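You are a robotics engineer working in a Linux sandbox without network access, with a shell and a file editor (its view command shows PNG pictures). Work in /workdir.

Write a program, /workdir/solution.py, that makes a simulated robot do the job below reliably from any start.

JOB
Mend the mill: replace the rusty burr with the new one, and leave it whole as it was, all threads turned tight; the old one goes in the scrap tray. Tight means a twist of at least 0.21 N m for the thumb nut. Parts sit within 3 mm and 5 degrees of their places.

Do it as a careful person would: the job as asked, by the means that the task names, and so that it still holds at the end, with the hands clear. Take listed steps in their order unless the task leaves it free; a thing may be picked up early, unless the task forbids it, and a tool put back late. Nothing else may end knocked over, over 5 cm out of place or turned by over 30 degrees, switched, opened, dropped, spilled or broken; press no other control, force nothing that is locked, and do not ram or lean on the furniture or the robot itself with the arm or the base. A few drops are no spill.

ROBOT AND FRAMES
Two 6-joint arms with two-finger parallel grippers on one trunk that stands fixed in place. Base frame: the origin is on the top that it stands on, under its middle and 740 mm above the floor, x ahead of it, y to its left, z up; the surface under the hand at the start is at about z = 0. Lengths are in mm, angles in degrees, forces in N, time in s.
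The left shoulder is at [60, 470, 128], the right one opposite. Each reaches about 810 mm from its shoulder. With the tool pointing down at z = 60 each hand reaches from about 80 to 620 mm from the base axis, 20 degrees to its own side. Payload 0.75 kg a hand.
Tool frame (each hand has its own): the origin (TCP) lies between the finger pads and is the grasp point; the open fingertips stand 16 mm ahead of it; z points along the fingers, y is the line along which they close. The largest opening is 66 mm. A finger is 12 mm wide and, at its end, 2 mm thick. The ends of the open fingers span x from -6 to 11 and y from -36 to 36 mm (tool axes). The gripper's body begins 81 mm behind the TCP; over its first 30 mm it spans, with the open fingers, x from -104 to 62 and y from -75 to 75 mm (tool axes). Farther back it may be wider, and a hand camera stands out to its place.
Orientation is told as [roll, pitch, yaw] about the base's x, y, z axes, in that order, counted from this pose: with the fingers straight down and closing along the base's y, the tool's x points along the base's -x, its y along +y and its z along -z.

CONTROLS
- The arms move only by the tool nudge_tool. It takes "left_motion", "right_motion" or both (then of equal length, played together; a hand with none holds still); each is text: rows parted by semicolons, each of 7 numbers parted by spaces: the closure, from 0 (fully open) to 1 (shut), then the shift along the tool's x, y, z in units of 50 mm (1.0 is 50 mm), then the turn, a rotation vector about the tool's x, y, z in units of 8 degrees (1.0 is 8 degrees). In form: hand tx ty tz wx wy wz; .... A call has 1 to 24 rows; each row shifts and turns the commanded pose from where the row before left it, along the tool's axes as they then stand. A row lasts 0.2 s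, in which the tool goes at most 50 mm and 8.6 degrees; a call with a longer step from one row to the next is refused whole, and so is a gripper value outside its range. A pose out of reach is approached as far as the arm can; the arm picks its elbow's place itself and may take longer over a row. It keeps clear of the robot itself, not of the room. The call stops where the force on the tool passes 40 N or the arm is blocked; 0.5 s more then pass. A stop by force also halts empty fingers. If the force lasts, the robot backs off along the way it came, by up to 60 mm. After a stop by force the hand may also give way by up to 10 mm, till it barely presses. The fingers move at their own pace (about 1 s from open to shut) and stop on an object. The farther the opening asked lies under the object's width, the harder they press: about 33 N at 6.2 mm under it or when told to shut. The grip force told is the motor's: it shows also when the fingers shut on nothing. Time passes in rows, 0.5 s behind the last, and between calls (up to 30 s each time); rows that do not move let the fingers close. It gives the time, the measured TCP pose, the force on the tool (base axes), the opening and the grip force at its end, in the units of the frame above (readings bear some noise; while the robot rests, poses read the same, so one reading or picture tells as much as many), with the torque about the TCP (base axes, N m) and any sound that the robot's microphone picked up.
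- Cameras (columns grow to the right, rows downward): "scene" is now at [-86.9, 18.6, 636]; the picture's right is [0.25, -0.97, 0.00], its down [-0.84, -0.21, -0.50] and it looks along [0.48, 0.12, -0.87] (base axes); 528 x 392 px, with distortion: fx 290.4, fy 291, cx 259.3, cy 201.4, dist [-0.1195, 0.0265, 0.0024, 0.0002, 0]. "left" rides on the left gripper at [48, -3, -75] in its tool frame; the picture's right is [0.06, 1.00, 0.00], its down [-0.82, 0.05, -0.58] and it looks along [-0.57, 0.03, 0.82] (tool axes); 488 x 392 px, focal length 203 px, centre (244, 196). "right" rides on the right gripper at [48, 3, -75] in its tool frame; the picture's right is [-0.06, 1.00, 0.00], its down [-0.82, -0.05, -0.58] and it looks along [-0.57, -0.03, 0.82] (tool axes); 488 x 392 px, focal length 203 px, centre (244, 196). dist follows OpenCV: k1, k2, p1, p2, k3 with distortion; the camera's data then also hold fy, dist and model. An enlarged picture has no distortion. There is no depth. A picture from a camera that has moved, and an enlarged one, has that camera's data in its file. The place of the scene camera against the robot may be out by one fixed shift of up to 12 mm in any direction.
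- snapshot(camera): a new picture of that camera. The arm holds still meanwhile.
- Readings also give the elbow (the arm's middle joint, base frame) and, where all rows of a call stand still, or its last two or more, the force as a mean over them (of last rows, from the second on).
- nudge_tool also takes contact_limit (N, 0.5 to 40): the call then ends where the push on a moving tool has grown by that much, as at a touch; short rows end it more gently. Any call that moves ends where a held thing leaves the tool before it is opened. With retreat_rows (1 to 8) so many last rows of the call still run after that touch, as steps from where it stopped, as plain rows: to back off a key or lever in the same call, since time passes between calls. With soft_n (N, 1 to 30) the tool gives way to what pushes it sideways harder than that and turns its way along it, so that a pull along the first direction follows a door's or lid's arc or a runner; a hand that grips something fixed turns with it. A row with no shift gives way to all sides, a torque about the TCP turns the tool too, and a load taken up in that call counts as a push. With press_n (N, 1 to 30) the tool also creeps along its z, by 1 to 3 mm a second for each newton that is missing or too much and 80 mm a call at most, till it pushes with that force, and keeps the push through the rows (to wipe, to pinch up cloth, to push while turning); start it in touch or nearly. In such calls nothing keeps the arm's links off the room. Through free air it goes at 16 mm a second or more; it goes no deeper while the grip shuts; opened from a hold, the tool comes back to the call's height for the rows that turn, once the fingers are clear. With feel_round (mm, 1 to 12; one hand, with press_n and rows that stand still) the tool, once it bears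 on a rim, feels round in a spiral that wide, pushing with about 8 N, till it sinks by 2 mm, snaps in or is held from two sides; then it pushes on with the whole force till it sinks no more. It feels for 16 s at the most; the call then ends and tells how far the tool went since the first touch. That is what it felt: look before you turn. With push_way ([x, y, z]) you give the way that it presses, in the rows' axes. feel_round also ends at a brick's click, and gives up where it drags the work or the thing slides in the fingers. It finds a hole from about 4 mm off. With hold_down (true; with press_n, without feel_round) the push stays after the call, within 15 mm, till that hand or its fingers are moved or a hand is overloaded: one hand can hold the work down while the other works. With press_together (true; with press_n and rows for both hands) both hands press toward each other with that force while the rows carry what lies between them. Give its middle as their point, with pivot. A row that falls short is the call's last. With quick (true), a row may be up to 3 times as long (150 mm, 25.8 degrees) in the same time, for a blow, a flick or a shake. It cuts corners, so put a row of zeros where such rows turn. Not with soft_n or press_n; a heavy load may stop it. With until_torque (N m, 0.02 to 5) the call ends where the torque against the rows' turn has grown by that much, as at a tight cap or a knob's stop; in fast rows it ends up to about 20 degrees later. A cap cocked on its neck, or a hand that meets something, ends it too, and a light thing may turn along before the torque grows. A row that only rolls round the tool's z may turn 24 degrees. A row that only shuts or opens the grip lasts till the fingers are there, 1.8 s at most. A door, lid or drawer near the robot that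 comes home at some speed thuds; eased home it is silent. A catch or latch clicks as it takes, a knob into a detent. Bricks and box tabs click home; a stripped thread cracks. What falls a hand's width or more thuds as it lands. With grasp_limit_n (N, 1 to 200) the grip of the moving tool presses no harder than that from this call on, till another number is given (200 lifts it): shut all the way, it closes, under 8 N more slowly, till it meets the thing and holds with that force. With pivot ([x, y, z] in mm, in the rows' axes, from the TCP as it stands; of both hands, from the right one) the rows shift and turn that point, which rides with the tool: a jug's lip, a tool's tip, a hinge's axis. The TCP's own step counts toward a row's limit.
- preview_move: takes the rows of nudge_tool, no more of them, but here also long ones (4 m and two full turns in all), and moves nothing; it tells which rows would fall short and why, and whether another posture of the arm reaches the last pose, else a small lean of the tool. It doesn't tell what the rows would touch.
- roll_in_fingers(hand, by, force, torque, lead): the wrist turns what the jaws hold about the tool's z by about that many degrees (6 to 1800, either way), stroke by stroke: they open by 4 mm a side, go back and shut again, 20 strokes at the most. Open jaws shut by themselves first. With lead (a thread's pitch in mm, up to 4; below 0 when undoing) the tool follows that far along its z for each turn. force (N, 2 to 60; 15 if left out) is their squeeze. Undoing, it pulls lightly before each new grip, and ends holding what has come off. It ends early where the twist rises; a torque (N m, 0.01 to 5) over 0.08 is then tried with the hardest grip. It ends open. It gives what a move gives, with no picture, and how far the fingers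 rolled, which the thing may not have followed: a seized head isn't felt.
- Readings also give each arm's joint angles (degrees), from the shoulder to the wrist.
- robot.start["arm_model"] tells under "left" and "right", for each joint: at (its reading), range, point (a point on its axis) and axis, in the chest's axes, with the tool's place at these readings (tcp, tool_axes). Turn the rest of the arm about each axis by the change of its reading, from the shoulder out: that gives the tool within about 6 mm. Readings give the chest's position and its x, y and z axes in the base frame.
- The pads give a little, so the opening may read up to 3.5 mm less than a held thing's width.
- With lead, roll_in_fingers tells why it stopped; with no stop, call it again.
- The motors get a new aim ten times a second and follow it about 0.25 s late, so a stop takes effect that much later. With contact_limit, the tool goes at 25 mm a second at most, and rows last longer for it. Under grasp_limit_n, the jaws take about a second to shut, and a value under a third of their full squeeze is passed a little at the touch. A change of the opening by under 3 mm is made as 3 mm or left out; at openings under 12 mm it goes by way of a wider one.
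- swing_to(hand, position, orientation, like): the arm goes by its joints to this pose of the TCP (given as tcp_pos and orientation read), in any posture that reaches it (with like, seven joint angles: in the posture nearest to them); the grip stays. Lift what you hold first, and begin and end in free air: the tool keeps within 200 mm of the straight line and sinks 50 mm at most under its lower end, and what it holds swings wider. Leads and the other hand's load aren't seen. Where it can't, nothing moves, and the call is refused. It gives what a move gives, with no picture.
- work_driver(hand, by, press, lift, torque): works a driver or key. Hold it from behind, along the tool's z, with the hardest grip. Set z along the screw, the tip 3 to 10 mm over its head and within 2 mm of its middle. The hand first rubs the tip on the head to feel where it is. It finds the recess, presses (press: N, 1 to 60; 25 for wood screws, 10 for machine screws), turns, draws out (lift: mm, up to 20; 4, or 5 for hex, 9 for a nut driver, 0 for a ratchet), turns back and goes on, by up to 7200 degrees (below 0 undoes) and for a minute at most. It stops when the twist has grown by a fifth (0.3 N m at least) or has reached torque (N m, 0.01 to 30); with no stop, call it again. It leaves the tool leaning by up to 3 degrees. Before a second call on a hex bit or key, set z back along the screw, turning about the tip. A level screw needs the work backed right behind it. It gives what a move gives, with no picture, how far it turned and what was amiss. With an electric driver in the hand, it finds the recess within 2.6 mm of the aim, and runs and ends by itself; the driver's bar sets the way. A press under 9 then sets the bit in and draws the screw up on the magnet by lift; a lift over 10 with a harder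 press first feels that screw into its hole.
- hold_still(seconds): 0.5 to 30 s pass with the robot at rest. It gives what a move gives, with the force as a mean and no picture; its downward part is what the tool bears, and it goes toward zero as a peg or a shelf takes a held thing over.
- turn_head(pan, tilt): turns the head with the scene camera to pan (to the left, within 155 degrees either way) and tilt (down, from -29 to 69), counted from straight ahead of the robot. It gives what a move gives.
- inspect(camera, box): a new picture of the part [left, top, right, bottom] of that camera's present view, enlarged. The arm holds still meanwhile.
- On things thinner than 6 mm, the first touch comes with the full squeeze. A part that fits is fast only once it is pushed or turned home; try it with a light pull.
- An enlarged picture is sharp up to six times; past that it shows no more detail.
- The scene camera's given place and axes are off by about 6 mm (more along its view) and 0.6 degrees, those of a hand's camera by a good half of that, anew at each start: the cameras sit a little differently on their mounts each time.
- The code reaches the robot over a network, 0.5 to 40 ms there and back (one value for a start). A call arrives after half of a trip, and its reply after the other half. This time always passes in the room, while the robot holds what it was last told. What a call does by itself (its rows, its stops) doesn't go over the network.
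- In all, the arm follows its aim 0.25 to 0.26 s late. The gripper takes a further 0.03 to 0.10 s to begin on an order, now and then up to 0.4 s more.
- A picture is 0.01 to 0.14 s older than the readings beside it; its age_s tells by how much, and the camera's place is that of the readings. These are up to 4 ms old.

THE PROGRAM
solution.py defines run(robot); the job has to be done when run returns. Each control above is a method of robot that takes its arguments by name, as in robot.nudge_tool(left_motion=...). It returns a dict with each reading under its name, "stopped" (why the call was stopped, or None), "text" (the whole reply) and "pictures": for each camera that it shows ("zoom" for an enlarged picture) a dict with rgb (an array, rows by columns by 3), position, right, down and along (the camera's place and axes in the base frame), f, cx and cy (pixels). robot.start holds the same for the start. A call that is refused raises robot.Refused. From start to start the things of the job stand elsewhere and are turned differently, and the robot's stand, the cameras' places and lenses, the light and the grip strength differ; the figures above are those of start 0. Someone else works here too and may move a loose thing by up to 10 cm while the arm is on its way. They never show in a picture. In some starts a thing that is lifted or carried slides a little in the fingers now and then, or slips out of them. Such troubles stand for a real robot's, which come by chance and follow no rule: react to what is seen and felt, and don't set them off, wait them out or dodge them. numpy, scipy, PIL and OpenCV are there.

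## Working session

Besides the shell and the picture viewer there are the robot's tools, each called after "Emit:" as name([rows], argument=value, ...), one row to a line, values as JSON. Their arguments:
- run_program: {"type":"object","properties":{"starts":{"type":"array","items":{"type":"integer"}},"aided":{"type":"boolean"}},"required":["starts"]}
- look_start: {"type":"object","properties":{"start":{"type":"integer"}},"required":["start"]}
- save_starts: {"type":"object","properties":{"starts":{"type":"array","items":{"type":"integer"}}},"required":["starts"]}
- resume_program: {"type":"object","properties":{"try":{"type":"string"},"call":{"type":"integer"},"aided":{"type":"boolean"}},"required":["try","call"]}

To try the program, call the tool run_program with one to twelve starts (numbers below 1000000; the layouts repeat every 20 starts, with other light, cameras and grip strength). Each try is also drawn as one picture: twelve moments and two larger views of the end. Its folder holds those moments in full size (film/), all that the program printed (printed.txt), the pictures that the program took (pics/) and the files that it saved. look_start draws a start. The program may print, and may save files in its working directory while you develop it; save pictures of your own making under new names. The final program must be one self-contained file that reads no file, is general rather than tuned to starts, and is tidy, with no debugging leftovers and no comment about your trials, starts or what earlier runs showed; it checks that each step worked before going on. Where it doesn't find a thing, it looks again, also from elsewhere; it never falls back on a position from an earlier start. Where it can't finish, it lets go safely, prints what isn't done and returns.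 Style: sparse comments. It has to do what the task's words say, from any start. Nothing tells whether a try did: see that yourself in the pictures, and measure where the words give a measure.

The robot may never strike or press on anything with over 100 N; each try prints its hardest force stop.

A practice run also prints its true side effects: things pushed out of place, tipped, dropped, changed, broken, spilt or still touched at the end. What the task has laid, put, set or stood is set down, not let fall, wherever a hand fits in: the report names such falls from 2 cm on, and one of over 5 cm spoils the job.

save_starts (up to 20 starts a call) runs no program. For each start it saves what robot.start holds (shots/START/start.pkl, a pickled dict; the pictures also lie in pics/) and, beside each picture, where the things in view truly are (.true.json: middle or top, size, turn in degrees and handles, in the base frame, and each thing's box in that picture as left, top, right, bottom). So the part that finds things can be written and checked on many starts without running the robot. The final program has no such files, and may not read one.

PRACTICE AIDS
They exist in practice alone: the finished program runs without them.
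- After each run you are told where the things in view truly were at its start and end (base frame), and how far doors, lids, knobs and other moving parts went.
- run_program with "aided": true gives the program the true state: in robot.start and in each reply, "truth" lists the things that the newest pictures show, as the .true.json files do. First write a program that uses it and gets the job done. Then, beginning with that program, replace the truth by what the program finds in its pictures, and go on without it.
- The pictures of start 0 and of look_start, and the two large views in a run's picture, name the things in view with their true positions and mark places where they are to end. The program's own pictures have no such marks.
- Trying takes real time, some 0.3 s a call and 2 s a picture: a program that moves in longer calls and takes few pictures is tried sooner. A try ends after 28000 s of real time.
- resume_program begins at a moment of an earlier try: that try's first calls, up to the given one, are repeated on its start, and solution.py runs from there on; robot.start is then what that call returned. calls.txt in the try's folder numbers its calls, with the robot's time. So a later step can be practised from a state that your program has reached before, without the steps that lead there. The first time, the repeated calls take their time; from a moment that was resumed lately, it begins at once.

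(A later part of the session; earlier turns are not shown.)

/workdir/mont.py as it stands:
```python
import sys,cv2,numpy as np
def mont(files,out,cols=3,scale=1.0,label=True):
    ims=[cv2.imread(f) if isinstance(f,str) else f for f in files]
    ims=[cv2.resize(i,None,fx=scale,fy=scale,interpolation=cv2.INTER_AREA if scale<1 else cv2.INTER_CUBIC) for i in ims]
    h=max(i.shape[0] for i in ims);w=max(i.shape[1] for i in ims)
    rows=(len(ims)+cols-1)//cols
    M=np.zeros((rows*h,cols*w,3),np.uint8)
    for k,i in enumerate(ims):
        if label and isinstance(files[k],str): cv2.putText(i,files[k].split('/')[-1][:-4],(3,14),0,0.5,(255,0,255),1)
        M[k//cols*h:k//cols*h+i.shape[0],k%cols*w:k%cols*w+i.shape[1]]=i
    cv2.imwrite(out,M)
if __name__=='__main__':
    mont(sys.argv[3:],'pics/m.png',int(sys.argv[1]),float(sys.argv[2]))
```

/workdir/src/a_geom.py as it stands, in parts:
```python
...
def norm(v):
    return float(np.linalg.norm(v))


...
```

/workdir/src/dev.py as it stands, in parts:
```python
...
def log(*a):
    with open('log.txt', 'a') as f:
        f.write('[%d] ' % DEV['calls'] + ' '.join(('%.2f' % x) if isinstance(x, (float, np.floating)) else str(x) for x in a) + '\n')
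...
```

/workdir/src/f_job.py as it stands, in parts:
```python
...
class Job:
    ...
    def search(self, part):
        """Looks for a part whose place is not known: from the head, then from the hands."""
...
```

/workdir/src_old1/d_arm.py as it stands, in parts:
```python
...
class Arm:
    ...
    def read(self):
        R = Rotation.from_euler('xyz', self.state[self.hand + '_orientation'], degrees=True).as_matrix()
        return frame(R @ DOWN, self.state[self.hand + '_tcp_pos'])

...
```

Emit:
run_program(starts=[2007], aided=true)

```text
start 2007: the program ran to its end; ended at 966 s after 631 calls; force stops 0; side effects: none; picture: runs/060_start2007/film.png
truly, at the start (base frame, mm): coffee mill middle [304.0, -29.0, 99.0], turned -83.0 degrees; new burr middle [264.0, 202.0, 20.0], turned -50.0 degrees; ring burr middle [304.0, -29.0, 110.0], turned -83.0 degrees; bean hopper middle [304.0, -29.0, 145.0], turned -83.0 degrees; mill crank middle [309.0, -71.0, 196.0], turned -83.0 degrees; thumb nut middle [304.0, -29.0, 196.0], turned -83.0 degrees; rusty burr middle [304.0, -29.0, 111.0], turned -83.0 degrees; mill scrap top [315.0, -190.0, 4.0], turned -90.0 degrees; scrap tray middle [315.0, -190.0, 12.0], turned -90.0 degrees; coffee mill leaflet middle [537.0, -29.0, 133.0], turned -96.0 degrees; spare part board middle [325.0, 210.0, 5.0], turned -104.0 degrees
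truly, at the end (base frame, mm): coffee mill middle [304.0, -29.0, 99.0], turned -83.0 degrees; new burr middle [304.0, -29.0, 111.0], turned 77.0 degrees; ring burr middle [304.0, -30.0, 110.0], turned -80.0 degrees; bean hopper middle [304.0, -30.0, 145.0], turned -88.0 degrees; mill crank middle [308.0, -71.0, 196.0], turned -85.0 degrees; thumb nut middle [304.0, -29.0, 196.0], turned 136.0 degrees; rusty burr middle [332.0, -185.0, 18.0], turned -113.0 degrees; mill scrap top [315.0, -190.0, 4.0], turned -90.0 degrees; small yellow t-shirt middle [348.0, -561.0, 32.0], its own corners (two of the hem, then the upper outer ends) [[269.0, -565.0, 1.0], [341.0, -557.0, 1.0], [397.0, -659.0, 1.0], [293.0, -484.0, 1.0]], the middle of its top edge [432.0, -584.0, 5.0], 21% lying open; spare part board middle [325.0, 210.0, 5.0], turned -104.0 degrees; scrap tray middle [315.0, -190.0, 12.0], turned -90.0 degrees
stopped in row 9 (right hand): the held thing left the tool; the commanded pose is now the measured one
the new burr needs another grip
a pose is out of reach
The mill is mended.
```

```bash
cd /workdir && R=runs/059_start2007; sed -n '138,203p;236,262p' $R/calls.txt | awk '{printf "%s:%s:%s ", $1,$2,substr($4,1,4)}'; echo; ls $R/pics | grep png | awk -F_ '$1>150' | tr '\n' ' '; head -c 600 $R/pics/$(ls $R/pics | grep json | tail -1)
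```

```text
138:227.6:insp 139:229.7:nudg 140:229.8:snap 141:229.8:insp 142:231.6:nudg 143:233.1:nudg 144:234.2:nudg 145:235.1:nudg 146:236.1:nudg 147:237.6:nudg 148:239.1:nudg 149:241.1:nudg 150:242.7:nudg 151:244.4:nudg 152:247.1:nudg 153:247.1:snap 154:247.2:insp 155:252.3:nudg 156:252.3:snap 157:253.6:insp 158:254.8:snap 159:254.8:insp 160:257.5:insp 161:259.9:insp 162:262.1:insp 163:269.1:nudg 164:269.1:snap 165:269.1:insp 166:271.6:nudg 167:271.6:snap 168:271.6:insp 169:273.3:nudg 170:274.3:nudg 171:275.2:nudg 172:276.1:nudg 173:278.0:nudg 174:279.0:nudg 175:280.7:nudg 176:283.0:nudg 177:283.0:snap 178:283.1:insp 179:287.5:nudg 180:287.5:snap 181:287.6:insp 182:290.0:nudg 183:290.0:snap 184:290.0:insp 185:291.8:nudg 186:292.7:nudg 187:293.6:nudg 188:294.5:nudg 189:296.6:nudg 190:297.5:nudg 191:299.2:nudg 192:302.9:nudg 193:303.0:snap 194:303.0:insp 195:308.2:nudg 196:308.2:snap 197:309.1:insp 198:309.9:snap 199:310.0:insp 200:312.1:insp 201:313.6:insp 202:315.2:insp 203:318.7:turn 236:366.0:insp 237:367.3:insp 238:373.9:nudg 239:373.9:snap 240:373.9:insp 241:376.3:nudg 242:376.3:snap 243:376.4:insp 244:376.9:snap 245:377.0:insp 246:378.8:nudg 247:378.9:snap 248:378.9:insp 249:379.3:snap 250:379.5:insp 251:381.5:nudg 252:383.1:nudg 253:384.0:nudg 254:385.0:nudg 255:386.4:nudg 256:388.6:nudg 257:390.4:nudg 258:391.5:nudg 259:396.8:nudg 260:400.6:nudg 261:401.5:nudg 
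160_scene.png 161_zoom.png 162_scene.png 163_zoom.png 165_right.png 166_zoom.png 168_right.png 169_zoom.png 183_right.png 184_zoom.png 186_scene.png 187_zoom.png 188_scene.png 189_zoom.png 190_zoom.png 191_zoom.png 192_zoom.png 195_right.png 196_zoom.png 198_right.png 199_zoom.png 208_right.png 209_zoom.png 212_right.png 213_zoom.png 215_right.png 216_zoom.png 226_right.png 227_zoom.png 229_scene.png 230_zoom.png 231_scene.png 232_zoom.png 233_zoom.png 234_zoom.png 235_zoom.png 237_scene.png 238_zoom.png 239_zoom.png 240_zoom.png 242_scene.png 243_zoom.png 244_zoom.png 245_zoom.png 247_scene.png 248_zoom.png 249_zoom.png 250_zoom.png 252_scene.png 253_zoom.png 254_zoom.png 255_zoom.png 257_scene.png 258_zoom.png 259_zoom.png 260_zoom.png 262_right.png 263_zoom.png 264_zoom.png 265_zoom.png 267_right.png 268_zoom.png 269_zoom.png 270_zoom.png 273_right.png 274_zoom.png 276_right.png 277_zoom.png 278_right.png 279_zoom.png 281_right.png 282_zoom.png 283_right.png 284_zoom.png {"position": [334.9, -110.4, 182.7], "right": [-0.9374, -0.3477, 0.0203], "down": [-0.1178, 0.3713, 0.921], "along": [-0.3278, 0.8609, -0.3891], "f": 405.8, "cx": 230.0, "cy": 324.0, "age_s": 0.023}
```

```bash
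cd /workdir && P=runs/059_start2007/pics; python3 mont.py 5 0.62 $P/168_right.png $P/183_right.png $P/184_zoom.png $P/187_zoom.png $P/195_right.png $P/198_right.png $P/208_right.png $P/212_right.png $P/215_right.png $P/226_right.png $P/227_zoom.png $P/230_zoom.png $P/232_zoom.png $P/262_right.png $P/273_right.png $P/274_zoom.png $P/276_right.png $P/278_right.png $P/281_right.png $P/283_right.png
```

```text
(no output)
```

View /workdir/pics/m.png

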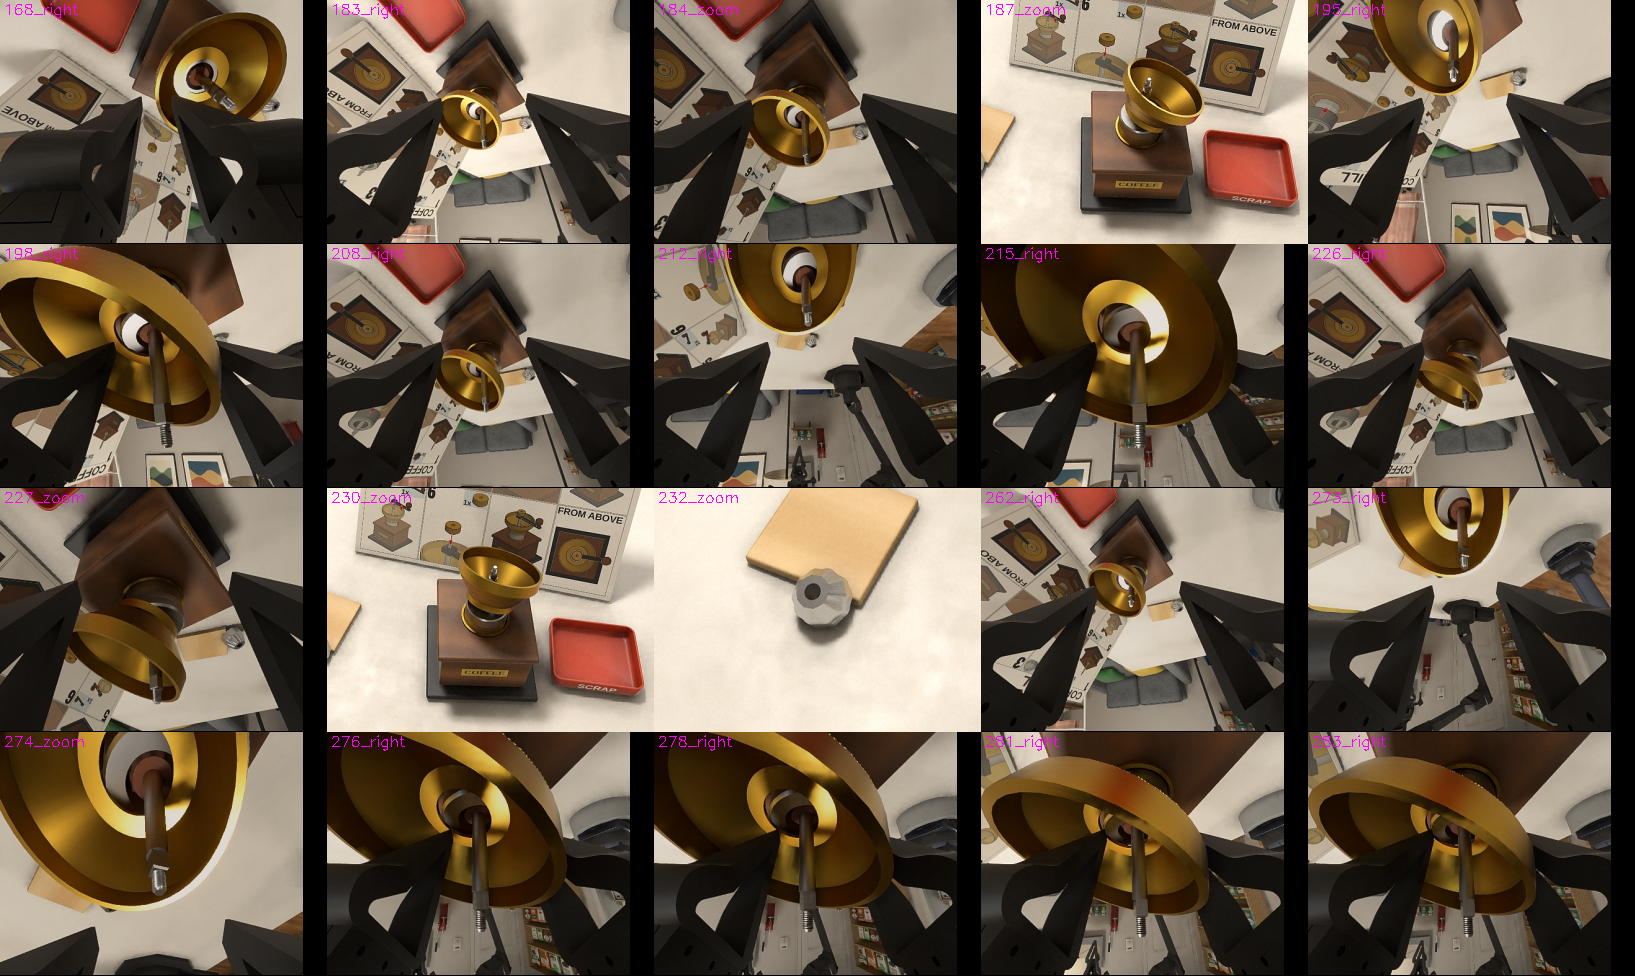

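```bash
cd /workdir && cat > t32.py <<'E'
import glob,re,numpy as np
for d in sorted(glob.glob('runs/0[2-6]*')):
    try: L=open(d+'/log.txt').read().split('\n')
    except: continue
    grip=None; pw=66; prev=None
    for i,l in enumerate(L):
        m=re.search(r'\] +\. (\w) ([\d.]+) \[([^\]]*)\].* w ([\d.]+) ([\d.]+)',l)
        if not m: continue
        t,p,w,f=float(m.group(2)),np.array(m.group(3).split(),float),float(m.group(4)),float(m.group(5))
        if 'left the tool' in l and grip:
            name=re.search(r'TROUBLE.* one (.*)',L[i+1]+L[i+2]); name=name.group(1)[:10].split('[')[0] if name else '?'
            tr=[x for x in L[i:i+10] if 'TRUTH '+name in x]; 
            mill=re.search(r'mill \[([^\]]*)\]',tr[0]) if tr else None
            dm=np.linalg.norm(np.array(mill.group(1).split(','),float)[:2]-p[:2]) if mill else -1
            print(d[5:],name,'dt %.0f'%(t-grip[0]),'z0 %.0f'%grip[1][2],'zprev %.0f'%prev[2],'z %.0f'%p[2],'mill %.0f'%dm,re.search(r'row \d+',l).group(0), re.sub(r'.*TRUTH \D+','',tr[0]).split(' mill')[0] if tr else '')
        if f>15 and pw<=15: grip=(t,p)
        pw=f; prev=p
E
python3 t32.py | cut -c1-130
```

```text
030_start2 rusty burr dt 4 z0 116 zprev 120 z 144 mill 17 row 6 196.0, -4.0, 111.0] -68.00 0
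030_start2 new burr dt 2 z0 25 zprev 25 z 53 mill 255 row 6 355.0, 197.0, 19.0] -40.00 16
030_start3 new burr dt 4 z0 27 zprev 57 z 176 mill 197 row 6 262.0, 290.0, 23.0] -50.00 0
031_start1 new burr dt 4 z0 27 zprev 57 z 138 mill 235 row 5 214.0, 412.0, 16.0] 123.00 117
031_start4 ? dt 56 z0 213 zprev 214 z 213 mill -1 row 1 
031_start7 rusty burr dt 9 z0 117 zprev 155 z 171 mill 4 row 6 304.0, -29.0, 111.0] -90.00 0
031_start9 ring burr dt 4 z0 26 zprev 55 z 180 mill 277 row 7 101.0, 183.0, 17.0] -113.00 0
044_start1022 thumb nut dt 11 z0 212 zprev 238 z 239 mill 97 row 10 104.0, -41.0, 8.0] -170.00 180
052_start24 crank dt 12 z0 40 zprev 69 z 50 mill 236 row 4 91.0, -210.0, 14.0] 51.00 72
056_start1502 hopper dt 39 z0 172 zprev 258 z 83 mill 462 row 10 413.0, -331.0, 40.0] -116.00 60
057_start1502 ring burr dt 30 z0 121 zprev 232 z 98 mill 261 row 24 166.0, -196.0, 17.0] -48.00 0
057_start1511 crank dt 2 z0 18 zprev 18 z 50 mill 251 row 6 209.0, -240.0, 18.0] 69.00 0
057_start1511 crank dt 2 z0 17 zprev 17 z 48 mill 252 row 6 209.0, -241.0, 18.0] 69.00 0
057_start1513 thumb nut dt 4 z0 16 zprev 46 z 130 mill 230 row 5 13.0, 124.0, 8.0] -124.00 0
057_start1513 thumb nut dt 2 z0 17 zprev 17 z 45 mill 260 row 6 13.0, 124.0, 8.0] -125.00 0
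058_start1517 thumb nut dt 4 z0 19 zprev 48 z 98 mill 195 row 4 14.0, 142.0, 8.0] 150.00 180
058_start1525 ring burr dt 6 z0 121 zprev 139 z 153 mill 15 row 5 180.0, 73.0, 110.0] -95.00 0
060_start2007 crank dt 21 z0 195 zprev 250 z 125 mill 400 row 9 418.0, -360.0, 14.0] 66.00 72
```

```bash
cd /workdir && ls && wc -l src/*.py && cat src/f_job.py | sed -n 1,520p
```

```text
D.sh
D2.sh
L.sh
S.sh
T.sh
U.sh
b1.py
b2.py
b3.py
bench.pkl
bench_out.pkl
build.py
cal.pkl
cs.pkl
e1.py
ed.py
exp
final_v1.py
geo1.py
geo2.py
geo3.py
geo4.py
kin.py
lib.py
miss.py
mkdrop.sh
mont.py
o1.txt
o2.txt
pics
raw.py
runs
seg.py
shapes.py
shots
solution.py
src
src_old1
src_old2
src_old3
src_old4
src_old5
src_old6
src_old7
st.py
start0
t1.py
t10.py
t11.py
t12.py
t13.py
t14.py
t15.py
t16.py
t17.py
t18.py
t19.py
t2.py
t20.py
t21.py
t22.py
t23.py
t24.py
t25.py
t26.py
t27.py
t28.py
t29.py
t3.py
t30.py
t31.py
t32.py
t4.py
t5.py
t6.py
t7.py
t8.py
t9.py
tt.py
vis.py
  229 src/a_geom.py
   44 src/b_shapes.py
  248 src/c_vision.py
  290 src/d_arm.py
   74 src/dev.py
   55 src/e_table.py
  979 src/f_job.py
 1919 total


# ---------------------------------------------------------------- the job

TIP, THREAD_START, PITCH = 198.0, 194.0, 1.0
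STROKE, STRETCHED, TOPPLING = 320, -10, 132
TIGHT, AIM_TWIST, WRIST_FRICTION = 0.21, 0.29, 0.05
ANY_YAW = range(0, 360, 10)
NEARLY = [3, 3, 2, 0.4, 0.4, 0.5]


def pinch(height, ahead, pitch=0.0, aside=0.0):
    """A grip, in the part's frame: the pads meet it at that height, that far ahead of the TCP."""
    return hand_at([0, aside, height], 0, pitch) @ upright(-3, 0, -ahead)


def fan(height, ahead, pitches=range(-175, 180, 10), aside=0.0):
    return [pinch(height, ahead, pitch, aside) for pitch in pitches]


def grips_at(p, rolls, yaws, grips):
    return [frame(turn([roll, 0, 0]), p) @ upright(yaw=yaw) @ grip for roll, yaw, grip in product(rolls, yaws, grips)]


class Part(Thing):
    """A part of the mill, with its seat on the shaft and the heights where it can catch on the way there.

    Its holds are pairs of a width and grips: the first for working with it, the others for picking it up anyhow.
    """

    def __init__(self, name, shape, tint, radius, seat, gates, spare, holds, yaws=ANY_YAW):
        super().__init__(name, shape, upright(z=seat))
        self.tint, self.radius, self.seat, self.gates = tint, radius, seat, gates
        self.spare, self.holds, self.yaws = spare, holds, yaws
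        self.width, self.rest, self.lean, self.play = holds[0][0], seat, 0, 2.4
        self.centre = np.array([0, 0, shape.mid]) if yaws is ANY_YAW else np.array([41.0, 0, 5])
        self.knob = [] if yaws is ANY_YAW else corners(((77, -5, 19), (87, 5, 29)))
        self.lost = self.handled = self.balked = False
        self.blocked, self.absent = [], []

    @property
    def opening(self):
        return min(66, self.width + self.spare)

    def seated(self):
        lean = 8 if self.name == 'crank' else 5
        return (norm(self.T[:2, 3]) < self.play and self.seat - 4 < self.T[2, 3] < self.rest + 2.8
                and tilt(self.T) < lean and (self.yaws is ANY_YAW or abs(bearing(self.T[:3, 0])) < 10))

    def fallen(self):
        return tilt(self.pose()) > 33

    def handy(self, H):
        return tilt(H) > 108 and abs(H[2, 1]) < (0.8 if self.lean == TOPPLING else 0.5)

    def laying(self, grip):
        """The tool's pose for setting the part down at the origin from that grip, leaning as planned."""
        axis = grip[:3, int(abs(grip[2, 1]) < 0.7)] if self.yaws is ANY_YAW else np.array([1.0, 0, 0])
        turns = [turn(side * self.lean * axis) for side in (1, -1)]
        T = max((frame(R, -R @ self.centre) for R in turns), key=lambda T: tilt(T @ grip))
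        return raised(T, -self.shape.extent(T)[0]) @ grip

    def spread(self, shift, height, lean, turning):
        return [shift, shift, height, lean, lean, 0 if self.yaws is ANY_YAW else turning]


def make_parts():
    def by_ends(length, radius):
        return length, grips_at([0, 0, length / 2], [90], (0, 180), [pinch(radius, 9)])

    burr = 19, 97, (TIP, 188, 178), 13, [(37, fan(10, 11, (33, 40, 47))), (37, fan(10, 10)), by_ends(28, 1)]
    ring = [(52.5, fan(22, 5, (25, 35, 45))), (52.5, fan(17, 7)), by_ends(34, 18)]
    hopper = [(3.5, fan(45.5, 9, [0], -50.5) + fan(45.5, 9, [0], 50.5)),
              (3.5, fan(46, 10, range(-50, 51, 10), -50.5) + fan(46, 10, range(-50, 51, 10), 50.5)),
              (61, fan(4, 11, range(115, 250, 10)))]
    crank = [(20, [upright(yaw=yaw) @ pinch(5, 11.5) for yaw in (0, 180)]),
             (25.5, grips_at([82.3, 0, 26], [0], (90, 270), fan(0, 8, range(-125, 126, 10)))),
             (20, grips_at([0, 0, 5], [0], (0, 180), fan(0, 11.5, range(-45, 46, 15)))),
             (10, grips_at([0, 0, 5], (90, -90), (0, 180), fan(0, 11, range(-45, 46, 15)))),
             (12, grips_at([56, 0, 2.5], [180], (0, 180), fan(0, 11.5, range(-45, 46, 15))))]
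    nut = [(26.5, [pinch(10.5, 7.5)]), (26.5, fan(10.5, 7.5)), (26.5, fan(9, 12.5)), by_ends(16, 1)]
    return [Part('rusty burr', BURR, RUST, *burr), Part('new burr', BURR, STEEL, *burr),
            Part('ring burr', RING, STEEL, 27, 93, (97,), 14, ring),
            Part('hopper', HOPPER, BRASS, 52, 119, (127,), 20, hopper),
            Part('crank', CRANK, IRON, 55, 178, (TIP, 188), 18, crank, (0,)),
            Part('thumb nut', NUT, BRASS, 14, 188, (TIP,), 17, nut)]


class Job:
    def __init__(self, robot):
        self.robot, self.head = robot, Head(robot)
        self.arms = [Arm(robot, 'left'), Arm(robot, 'right')]
        self.mill = Thing('mill', MILL, np.eye(4))
        self.shaft = Thing('shaft', SHAFT, np.eye(4), self.mill)
        self.tray = Thing('scrap tray', TRAY, np.eye(4))
        self.fixed = [Thing('mast', MAST, np.eye(4))]
        self.fixed += [Thing('arm base', ARM_BASE, upright(*arm.shoulder[:2])) for arm in self.arms]
        self.parts = self.old, self.new, self.ring, self.hopper, self.crank, self.nut = make_parts()
        for part in self.parts:
            part.on = self.mill
        self.nut.rest = THREAD_START
        self.new.on, self.new.lost = None, True
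        self.threaded = self.tight = True
        self.checked, self.map, self.part = False, None, None
        self.failures = Trouble, robot.Refused, ValueError

    def on_mill(self):
        return [self.mill, self.shaft] + [p for p in self.parts if p.on is self.mill and not p.lost]

    def landmarks(self):
        covered = (self.ring, self.old, self.new) if self.hopper.on is self.mill else ()
        return [t for t in self.on_mill() if t not in covered]

    def in_sight(self):
        """All that can hide an edge."""
        parts = [p for p in self.parts if not p.lost or p.on is self.mill]
        return [self.mill, self.shaft] + parts + [arm.fingers for arm in self.arms]

    # ------------------------------------------------------------ moving about

    def over_floor(self, T, width, floor):
        return apply(T, HAND_BODY)[:, 2].min() > floor + 16 and finger_bulk(width).extent(T)[0] > floor - 2

    def clearance(self, T, width, apart=None):
        """The room that the hand has at T."""
        if not self.over_floor(T, width, min(0, apart.shape.extent(apart.pose())[0]) if apart else 0):
            return 0.0
        body = apply(T, HAND_BODY)
        points = np.vstack([body] + [apply(T, lattice(box)) for box in finger_bulk(width).boxes])
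        things = [self.mill, self.shaft, self.tray, *self.fixed]
        things += [p for p in self.parts if p is not apart and not p.lost and p.on not in self.arms]
        seated = apart is not None and norm(T[:2, 3] - self.mill.T[:2, 3]) < 60 and T[2, 3] > 100
        return min(t.shape.distance(apply(inv(t.pose()), body if seated else points)) for t in things)

    def aloft(self, T, part=None, grip=None):
        """T at the height where the hand, with the part in that grip, passes over the mill."""
        low = T[2, 3] - 22 if part is None else part.shape.extent(T @ inv(grip))[0]
        top = max(t.shape.extent(t.pose())[1] for t in (self.shaft, *self.parts) if t.on is self.mill and t is not part)
        return raised(T, top + 12 - low)

    def stance(self, arm, part, T, grip, yaws, leeway=0):
        """The handiest pose of the tool for that grip on the part at T, or None; yaw 0 gets the leeway."""
        options = []
        for yaw in yaws:
            H = T @ upright(yaw=yaw) @ grip
            swing = abs(wrap(bearing(-H[:3, 0]) - arm.azimuth(H[:3, 3]))) - leeway * (yaw == 0)
            lean = 180 - tilt(H)
            cost = swing * (0.1 + lean / 100) + lean + 200 * abs(H[2, 1])
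            cost += 150 * sum(abs(H[:3, 1] @ way) > 0.8 for way in part.blocked)
            cost += 0.4 * norm(gap(arm.true, H)[3:]) * (norm(gap(arm.true, H)[:3]) < 130)
            if part.handy(H):
                options.append((cost, H))
        options.sort(key=lambda option: option[0])
        for (room, margin), (_, H) in product(((15, 4), (4, 4), (1, 0), (1, STRETCHED)), options):
            top = self.aloft((erect(H @ inv(grip)) @ grip) if tilt(T) < 10 else H, part, grip)
            if self.clearance(H, part.opening, part) > room and self.within_reach(arm, H, top, margin):
                return H
        return None

    def within_reach(self, arm, T, top, margin=4):
        return arm.reaches(T, top, margin=margin) and all(
            t.shape.distance(apply(inv(t.pose()), arm.forearm(T))) > 55 for t in self.on_mill() + self.fixed[:1])

    def held(self, arm):
        return next((p for p in self.parts if p.on is arm), None)

    def travel(self, arm, T):
        """Up, across and down to T, with the other arm out of the way."""
        self.park(*(other for other in self.arms if other is not arm))
        self.fly(arm, T)

    def overhead(self, arm, T, margin=STRETCHED):
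        """Where a flight to or from T is level: higher for a load, which may droop, and nearer if the arm needs it."""
        part = self.held(arm)
        rise = self.aloft(T, *((part, inv(part.T)) if part else ()))[2, 3] - T[2, 3]
        high, level = [raised(T, max(0, rise + more)) for more in (24, 16, 8) if part], raised(T, max(0, rise))
        ease = np.r_[80 * unit(np.r_[arm.shoulder[:2] - T[:2, 3], 0]), 50 * np.cross(UP, T[:3, 2])]
        eased = [moved(level, ease * k * way) for k in np.arange(17) / 16 for way in np.repeat(np.eye(2), 3, 1)]
        options = [(P, 0) for P in high] + [(P, margin) for P in eased]
        return next((P for P, margin in options if arm.reaches(P, margin=margin)), level)

    def fly(self, arm, T):
        part, q = self.held(arm), arm.joints_for(T)
        if q is None:
            raise Trouble('a pose is out of reach')
        path = [self.overhead(arm, arm.true, 0), self.overhead(arm, T)]
        if abs(q[5] - arm.q[5]) > 80:
            between = arm.chain.forward((q + arm.q) / 2 + arm.offsets)[0]
            path.insert(1, frame(between[:3, :3], (path[0][:3, 3] + path[1][:3, 3]) / 2))
        arm.move(*path, T, step=30 if part else 38)
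        if part:
            self.check_held(arm, part)

    def check_held(self, arm, part):
        """A thin wall leaves too small an opening to tell by, and swings in the fingers, so that is looked at."""
        seen = part.width < 6 and self.measure_held(arm, part, [arm.look()])
        if arm.width < 1.5 and not seen:
            raise Slip('the %s is not in the fingers' % part.name)

    def park(self, *arms):
        for arm in arms:
            T = hand_at([arm.shoulder[0] + 230, arm.shoulder[1], 300], 0)
            if norm(gap(arm.true, T)) > 30:
                self.fly(arm, T)

    def view_pose(self, arm, target, forward, ahead, pitch=0.0, swing=0.0):
        """A pose that has the target that far ahead of the tool and forward of its axis."""
        for more, aside in product(range(0, 50, 5), (0, 20, -20)):
            T = hand_at(target, arm.azimuth(target) + swing + aside, pitch + more) @ upright(forward, 0, -ahead)
            if self.clearance(T, 66) > 15 and self.within_reach(arm, T, self.aloft(T)):
                return T
        raise Trouble('no place to look from')

    # ------------------------------------------------------------ finding things

    def survey(self):
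        """Finds the mill and the tray with the scene camera and maps the bare table."""
        self.park(*self.arms)
        for pan in (None, 0, 25, -25):
            if pan is not None:
                self.robot.turn_head(pan=pan, tilt=60)
            pic = self.head.look()
            if self.find_mill(pic) and self.find_tray(pic):
                self.find_leaflet(pic)
                self.map = self.map or Map(pic)
                self.arms.sort(key=lambda arm: norm(arm.shoulder[:2] - self.mill.T[:2, 3]))
                return
        raise Trouble('the mill or the scrap tray was not found')

    def find_mill(self, pic):
        mill = self.mill
        things = [t for t in self.landmarks() if t is not self.crank]
        if self.map is None:
            places = [upright(x, y) for x in range(120, 500, 80) for y in range(-400, 401, 80)]
            start = seek(pic, mill, [self.hopper, self.nut], places, 28)[0][1]
            guesses = [start @ upright(yaw=a) for a in range(0, 90, 10)]
        else:
            guesses = [moved(erect(mill.T), [x, y, -mill.T[2, 3], 0, 0, a])
                       for x, y, a in product((-70, 0, 70), (-70, 0, 70), range(-40, 41, 10))]
        mill.T = seek(pic, mill, things, guesses, 22)[0][1]
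        spread = {mill: [15, 15, 10, 0.6, 0.6, 5]}
        fit([pic], spread, things)
        near = self.head.look(apply(mill.T, [0, 0, 110]), 2.8)
        fit([near], spread, things, widths=(6, 4, 2.5, 1.5, 1))
        found = share(*things) > 0.45
        if self.map is None:
            options = []
            for T in [mill.T @ upright(yaw=a) for a in range(0, 360, 90)]:
                mill.T = T
                fit([near], {mill: [0.3] * 6}, [self.crank], things, (2, 1.2))
                options.append((share(self.crank), T))
            mill.T = max(options, key=lambda option: option[0])[1]
            log('crank', [round(o[0], 2) for o in options])  #DEV
        note('mill', [near], self.on_mill(), share(*things), mill.T[:3, 3], bearing(mill.T[:3, 0]), tilt(mill.T))  #DEV
        if found:
            level = erect(mill.T)
            level[2, 3] = 0
            correction = level @ inv(mill.T)
            self.head.error, pic.T, mill.T = correction @ self.head.error, correction @ pic.T, level
        return found

    def find_tray(self, pic):
        T = Map(pic, 18).tray()
        if T is not None:
            self.tray.T = T
        return T is not None

    def find_leaflet(self, pic):
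        page = Thing('page', LEAFLET_OUTLINE, np.eye(4))
        guesses = [upright(x, y, 0, a) for x, y, a in product((400, 480, 560), range(-320, 321, 80), range(-30, 31, 6))]
        page.T = seek(pic, page, [page], guesses, 22)[0][1]
        fit([pic], {page: [10, 10, 3, 1, 3, 4]}, [page])
        log('leaflet', share(page), apply(page.T, [96, 0, 133]), bearing(page.T[:3, 0]))  #DEV
        if share(page) > 0.42:
            self.fixed[3:] = [Thing('leaflet', LEAFLET, erect(page.T, 130))]

    def calibrate(self, arm):
        """Learns the arm's errors from views of the mill, which the scene camera checks has stayed put."""
        for _ in range(3):
            if arm.views:
                return
            self.park(*self.arms)
            for yaw in np.array([45, 0, -45]) * -np.sign(arm.shoulder[1]):
                arm.move(hand_at(arm.true[:3, 3], yaw))
                if arm.find_mount():
                    break
            self.survey()
            anchor = self.mill.T
            for forward, ahead, pitch in ((130, 150, 0), (140, 100, 25), (30, 110, 0)):
                self.travel(arm, self.view_pose(arm, apply(anchor, [0, 0, 150]), forward, ahead, pitch))
                information = self.measure(arm, 120, 1.8, [8, 8, 8, 3, 3, 3], 20 if arm.views else 45)[1]
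                if information is not None:
                    arm.learn(self.mill.T, information, anchor, MILL.mid)
                self.mill.T = anchor
            self.survey()
            if len(arm.views) < 2 or norm(gap(anchor, self.mill.T)) > 4:
                arm.views = []
        if not arm.views:
            raise Trouble('the %s hand does not see the mill' % arm.hand)

    def measure(self, arm, height, zoom, spread, reach=0, free=None):
        """Fits the mill, and any free parts, to new pictures; their information is None if it isn't there."""
        mill, things, others = self.mill, self.landmarks(), self.in_sight()
        wide, part, kept = arm.look(), self.held(arm), self.mill.T
        if reach:
            guesses = [mill.T @ upright(yaw=a) for a in (0, -4, 4, -8, 8)]
            mill.T = seek(wide, mill, things, guesses, reach, others, level=False)[0][1]
            fit([wide], {mill: spread}, things, others)
        pics = [wide, arm.look(apply(mill.T, [0, 0, height]), zoom)]
        if part and not self.measure_held(arm, part, pics):
            mill.T = kept
            raise Stuck('the %s has shifted in the fingers' % part.name)
        information = refine(pics, {mill: spread, **(free or {})}, things, others, (8, 6, 4, 3, 2, 1.5, 1, 1))
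        note('sight', pics, things + [part] * bool(part), 'all %.2f' % share(*things), ' '.join('%s %.2f' % (t.name[:3], share(t)) for t in things), mill.T[:3, 3], rotvec(mill.T[:3, :3]), *['%s %s' % (t.name, gap(np.eye(4), t.T).round(1)) for t in free or ()], others=others)  #DEV
        return pics, information if share(*things) > 0.4 else None

    def sight(self, arm, height, zoom=2.0, free=None):
        """Brings the mill's pose, as this hand sees it at that height, up to date; gives the pictures."""
        kept = {t: t.T for t in self.on_mill()}
        for spread, reach in ((NEARLY, 0), ([8, 8, 3, 0.5, 0.5, 3], 50)):
            pics, information = self.measure(arm, height, zoom, spread, reach, free)
            stands = tilt(self.mill.T) < 3 and abs(self.mill.T[2, 3]) < 6
            if information is not None and (stands if reach else share(*self.landmarks()) > 0.55):
                self.mill.T = erect(self.mill.T, height)
                return pics
            for thing, T in kept.items():
                thing.T = T
        raise Astray('the mill is not where it was')

    def measure_held(self, arm, part, pics):
        """Fits the part's pose in the fingers, where it may have slid or swung; tells whether it is there."""
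        others, kept = self.in_sight(), part.T
        spread = {part: part.spread(1.5, 1.5, 3, 2)}
        refine(pics, spread, [part], others)
        best = share(part), part.T
        if best[0] < 0.7:
            axis = np.eye(6)[3 if part is self.hopper else 4]
            shifted = [raised(arm.true, -slid) @ jog(np.eye(4), swing * axis, 10) @ kept
                       for swing, slid in product((0, -7, 7, -14, 14, -22, 22, -32, 32, -44, 44), (0, 6, 12, 18))]
            for _, T in seek(pics[0], part, [part], shifted, 12, others, level=False)[:4]:
                part.T = inv(arm.true) @ T
                refine(pics, spread, [part], others)
                best = max(best, (share(part) - 0.03, part.T), key=lambda b: b[0])
        part.T = best[1] if best[0] > 0.42 else kept
        log('held', part.name, best[0], gap(kept, part.T), 'at', part.T[:3, 3])  #DEV
        return best[0] > 0.42

    def floor_under(self, pic, uv, height):
        """Where the middle of a loose thing at that pixel is, on the mill's lid or else on the table."""
        p = pic.on_level(uv, 93 + height)
        on_lid = np.abs(apply(inv(self.mill.T), p)[:2]).max() < 63
        return p if on_lid else pic.on_level(uv, 3 + height)

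    def recognise(self, pics, part, uv, reach):
        """The part's best pose near that pixel of the last picture, however it lies, and its score."""
        if part.yaws is ANY_YAW:
            steps = {0: 360, 22: 30, 45: 30, 60: 10, 90: 20, 120: 20, 150: 20, 180: 360}
            turns = [turn([0, 0, yaw]) @ turn([0, lean, 0]) for lean in steps for yaw in range(0, 360, steps[lean])]
        else:
            turns = [turn([0, 0, yaw]) @ turn([0, pitch, 0]) @ turn([roll, 0, 0])
                     for roll, pitch in ((0, 0), (72, 3), (-72, 3), (180, -16)) for yaw in range(0, 360, 10)]
        guesses, others = [], self.in_sight()
        for R in turns:
            T = frame(R, -R @ part.centre)
            guesses.append(moved(T, self.floor_under(pics[-1], uv, -part.shape.extent(T)[0])))
        found = seek(pics[-1], part, [part], guesses, reach, others)
        options = []
        for _, T in found[:7] + [next(f for f in found if tilt(f[1]) < 1)]:
            part.T = T
            fit(pics, {part: part.spread(5, 5, 10, 8)}, [part], others, (5, 3, 2, 1.3, 1))
            options.append((pics[-1].likeness(part, others) + 0.05 * (tilt(part.T) < 30) - self.doubt(part), part.T))
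        score, part.T = max(options, key=lambda option: option[0])
        note('recognise', pics, [part], part.name, score, part.T[:3, 3], tilt(part.T), [(round(s, 2), round(tilt(T))) for s, T in options], others=others)  #DEV
        return score

    def doubt(self, part):
        """What speaks against a loose part at its pose: another thing is there, or a closer look didn't show it."""
        middle = apply(part.T, part.centre)
        core = [middle, [*middle[:2], part.shape.extent(part.T)[0] + 7]]
        taken = any(t.shape.distance(apply(inv(t.pose()), core)) < (20 if t in self.fixed else 3)
                    for t in self.in_sight()[:-2] + self.fixed if t is not part)
        return 0.3 * (taken and not self.round_shaft(part)) + 0.12 * sum(norm(p - middle) < 25 for p in part.absent)

    def round_shaft(self, part):
        bore = min(r for r, _ in part.shape.profile or [(4, 0)])
        return norm(apply(inv(self.mill.T) @ part.pose(), [0, 0, part.shape.mid])[:2]) < bore + 3 and not part.fallen()

    def pick_out(self, camera, part, likely, count):
        """Tries the patches of the part's tint in that camera's view; tells whether one is the part."""
        wide = camera.look()
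        seen = Map(wide, part.centre[2])
        blobs = [(score - (norm(xy - likely[:2]) / 600 if likely is not None else 0), xy)
                 for score, xy in seen.blobs(part.tint, min(part.radius, 18 if part is self.crank else 52))
                 if self.map.top[self.map.cell(xy)] or norm(xy - self.mill.T[:2, 3]) < 190]
        if likely is not None and seen.seen[seen.cell(likely)]:
            blobs.append((0.3, likely[:2]))
        best = 0.0, part.T
        for _, xy in sorted(blobs, key=lambda blob: -blob[0])[:count]:
            p = np.r_[xy, part.centre[2]]
            size = wide.f * part.radius / norm(p - wide.T[:3, 3])
            near = camera.look(p, np.clip(70 / size, 1.2, 6))
            reach = int(min(130, 2 * size * near.f / wide.f))
            score = self.recognise([near], part, near.project(p), reach)
            best = max(best, (score, part.T), key=lambda b: b[0])
            if score > 0.68:
                break
        part.T = best[1]
        return best[0] > 0.55

    def search(self, part):
        """Looks for a part whose place is not known: from the head, then from the hands."""
        part.put_on(None)
        last, likely = part.T, apply(part.T, part.centre) if part.handled else None
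        self.survey()
        found = part is self.old and self.in_tray(part) or any(
            self.pick_out(camera, part, likely, count) for camera, count in self.lookouts())
        part.T = part.T if found else last
        middle = apply(part.T, part.centre)
        if self.round_shaft(part):
            self.calibrate(self.arms[0])
            if not self.inspect(self.arms[0], part):
                part.absent.append(middle)
        elif found:
            part.lost = False
            if part is self.old and (np.abs(apply(inv(self.tray.T), middle)) < [48, 38, 35]).all():
                part.put_on(self.tray)
        if part.lost and not found:
            raise Trouble('the %s was not found' % part.name)

    def in_tray(self, part):
        middle = apply(self.tray.T, [0, 0, 18])
        pic = self.head.look(middle, 6)
        return self.recognise([pic], part, pic.project(middle), 110) > 0.6

    def lookouts(self):
        """Aims one camera after another at the table."""
        yield self.head, 4
        for pan, down in ((35, 66), (-35, 66), (80, 66), (-80, 66), (0, 60)):
            self.robot.turn_head(pan=pan, tilt=down)
            yield self.head, 3
        for arm, (x, y) in product(self.arms, ((0, 0), (90, 0), (0, 130), (0, -130), (-130, 0), (60, 300), (60, -300))):
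            try:
                self.calibrate(arm)
                self.travel(arm, self.view_pose(arm, self.mill.T[:3, 3] + [x, y, 0], 20, 270, 10))
            except Trouble:
                continue
            yield arm, 3

    # ------------------------------------------------------------ taking and laying down

    def choose(self, part, goal):
        """An arm and a grip that take the part to the goal, or else to a better place and posture on the table."""
        (part.width, grips), pose, part.lean = part.holds[0], part.pose(), 0
        for goal, arm, grip in product((goal, None), self.arms, () if part.fallen() else grips):
            if self.stance(arm, part, pose, grip, part.yaws) is not None and \
                    (goal is None or self.stance(arm, part, goal, grip, part.yaws) is not None):
                return arm, grip, False
        leans = (14, 24, 32, 90, TOPPLING) if part.fallen() else (0,)
        for part.lean, (part.width, grips) in product(leans, part.holds[1:] if part.on is None else ()):
            options = []
            for grip, arm in product(grips, self.arms):
                end = part.laying(grip)
                if not part.handy(end) or not self.over_floor(end, part.opening, 1):
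                    continue
                H = self.stance(arm, part, pose, grip, part.yaws)
                if H is not None:
                    cost = (180 - tilt(H)) ** 2 + (180 - tilt(end)) ** 2 + 400 * self.arms.index(arm)
                    options.append((cost + 100 * max(0, 12 - self.clearance(H, part.opening, part)), arm, grip))
            if options:
                return (*min(options, key=lambda option: option[0])[1:], True)
        if part.on is self.mill:
            raise Trouble('the %s cannot be reached on the mill' % part.name)
        part.absent.append(apply(pose, part.centre))
        part.lost = True
        raise Awkward('the %s is out of reach' % part.name)

    def locate(self, arm, part):
        """Measures a loose part from above it."""
        others, wide, expected = self.in_sight(), arm.look(), apply(part.T, part.centre)
        part.T = seek(wide, part, [part], [part.T], 25, others)[0][1]
        best = 0.0, part.T
        for again in (False, True):
            if again and (best[0] > 0.58 or self.recognise([wide], part, wide.project(expected), 90) < 0.45):
                break
            middle = apply(part.T, part.centre)
            pics = [wide, arm.look(middle, np.clip(norm(middle - wide.T[:3, 3]) / part.radius / 2.5, 1.3, 4))]
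            for part.T in [part.T] + [jog(part.T, np.array([0, 0, 0, 180, 0, 0]), 10.5)] * (part is self.nut):
                refine(pics, {part: part.spread(5, 5, 5, 5)}, [part], others, (6, 4, 2.5, 1.5, 1))
                note('locate', pics, [part], part.name, share(part), part.T[:3, 3], tilt(part.T), others=others)  #DEV
                sunk = np.clip(-2 - part.shape.extent(part.T)[0], 0, 3)
                best = max(best, (pics[-1].likeness(part, others) - 0.06 * sunk, part.T), key=lambda b: b[0])
        part.T = best[1]
        if best[0] < 0.43:
            part.absent.append(expected)
            part.lost = True
            raise Awkward('the %s is not where it was' % part.name)

    def take(self, arm, part, grip):
        """Looks at the part from above, grips it and lifts it clear."""
        mounted, fallen = part.on is self.mill, part.fallen()
        for attempt in range(5):
            H = self.stance(arm, part, part.pose(), grip, part.yaws)
            if H is None or part.fallen() != fallen or attempt == 4:
                raise Awkward('the %s needs another grip' % part.name)
            way = unit(UP * (H[2, 0] < 0) - H[:3, 2]) if fallen else UP
            hover = moved(H, (25 if mounted else 55) * way)
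            if mounted and not attempt:
                hover = self.overhead(arm, hover)
            away = gap(arm.true, hover)
            if attempt and norm(away[:3]) < 8 and norm(away[3:]) < 25:
                break
            arm.closure = 1 - part.opening / 66
            if attempt and norm(away) < 45:
                arm.move(hover, step=15)
            else:
                self.travel(arm, hover)
            if mounted:
                self.sight(arm, part.T[2, 3] + part.shape.mid, free={part: part.spread(0.7, 1, 2, 1)})
            else:
                self.locate(arm, part)
```

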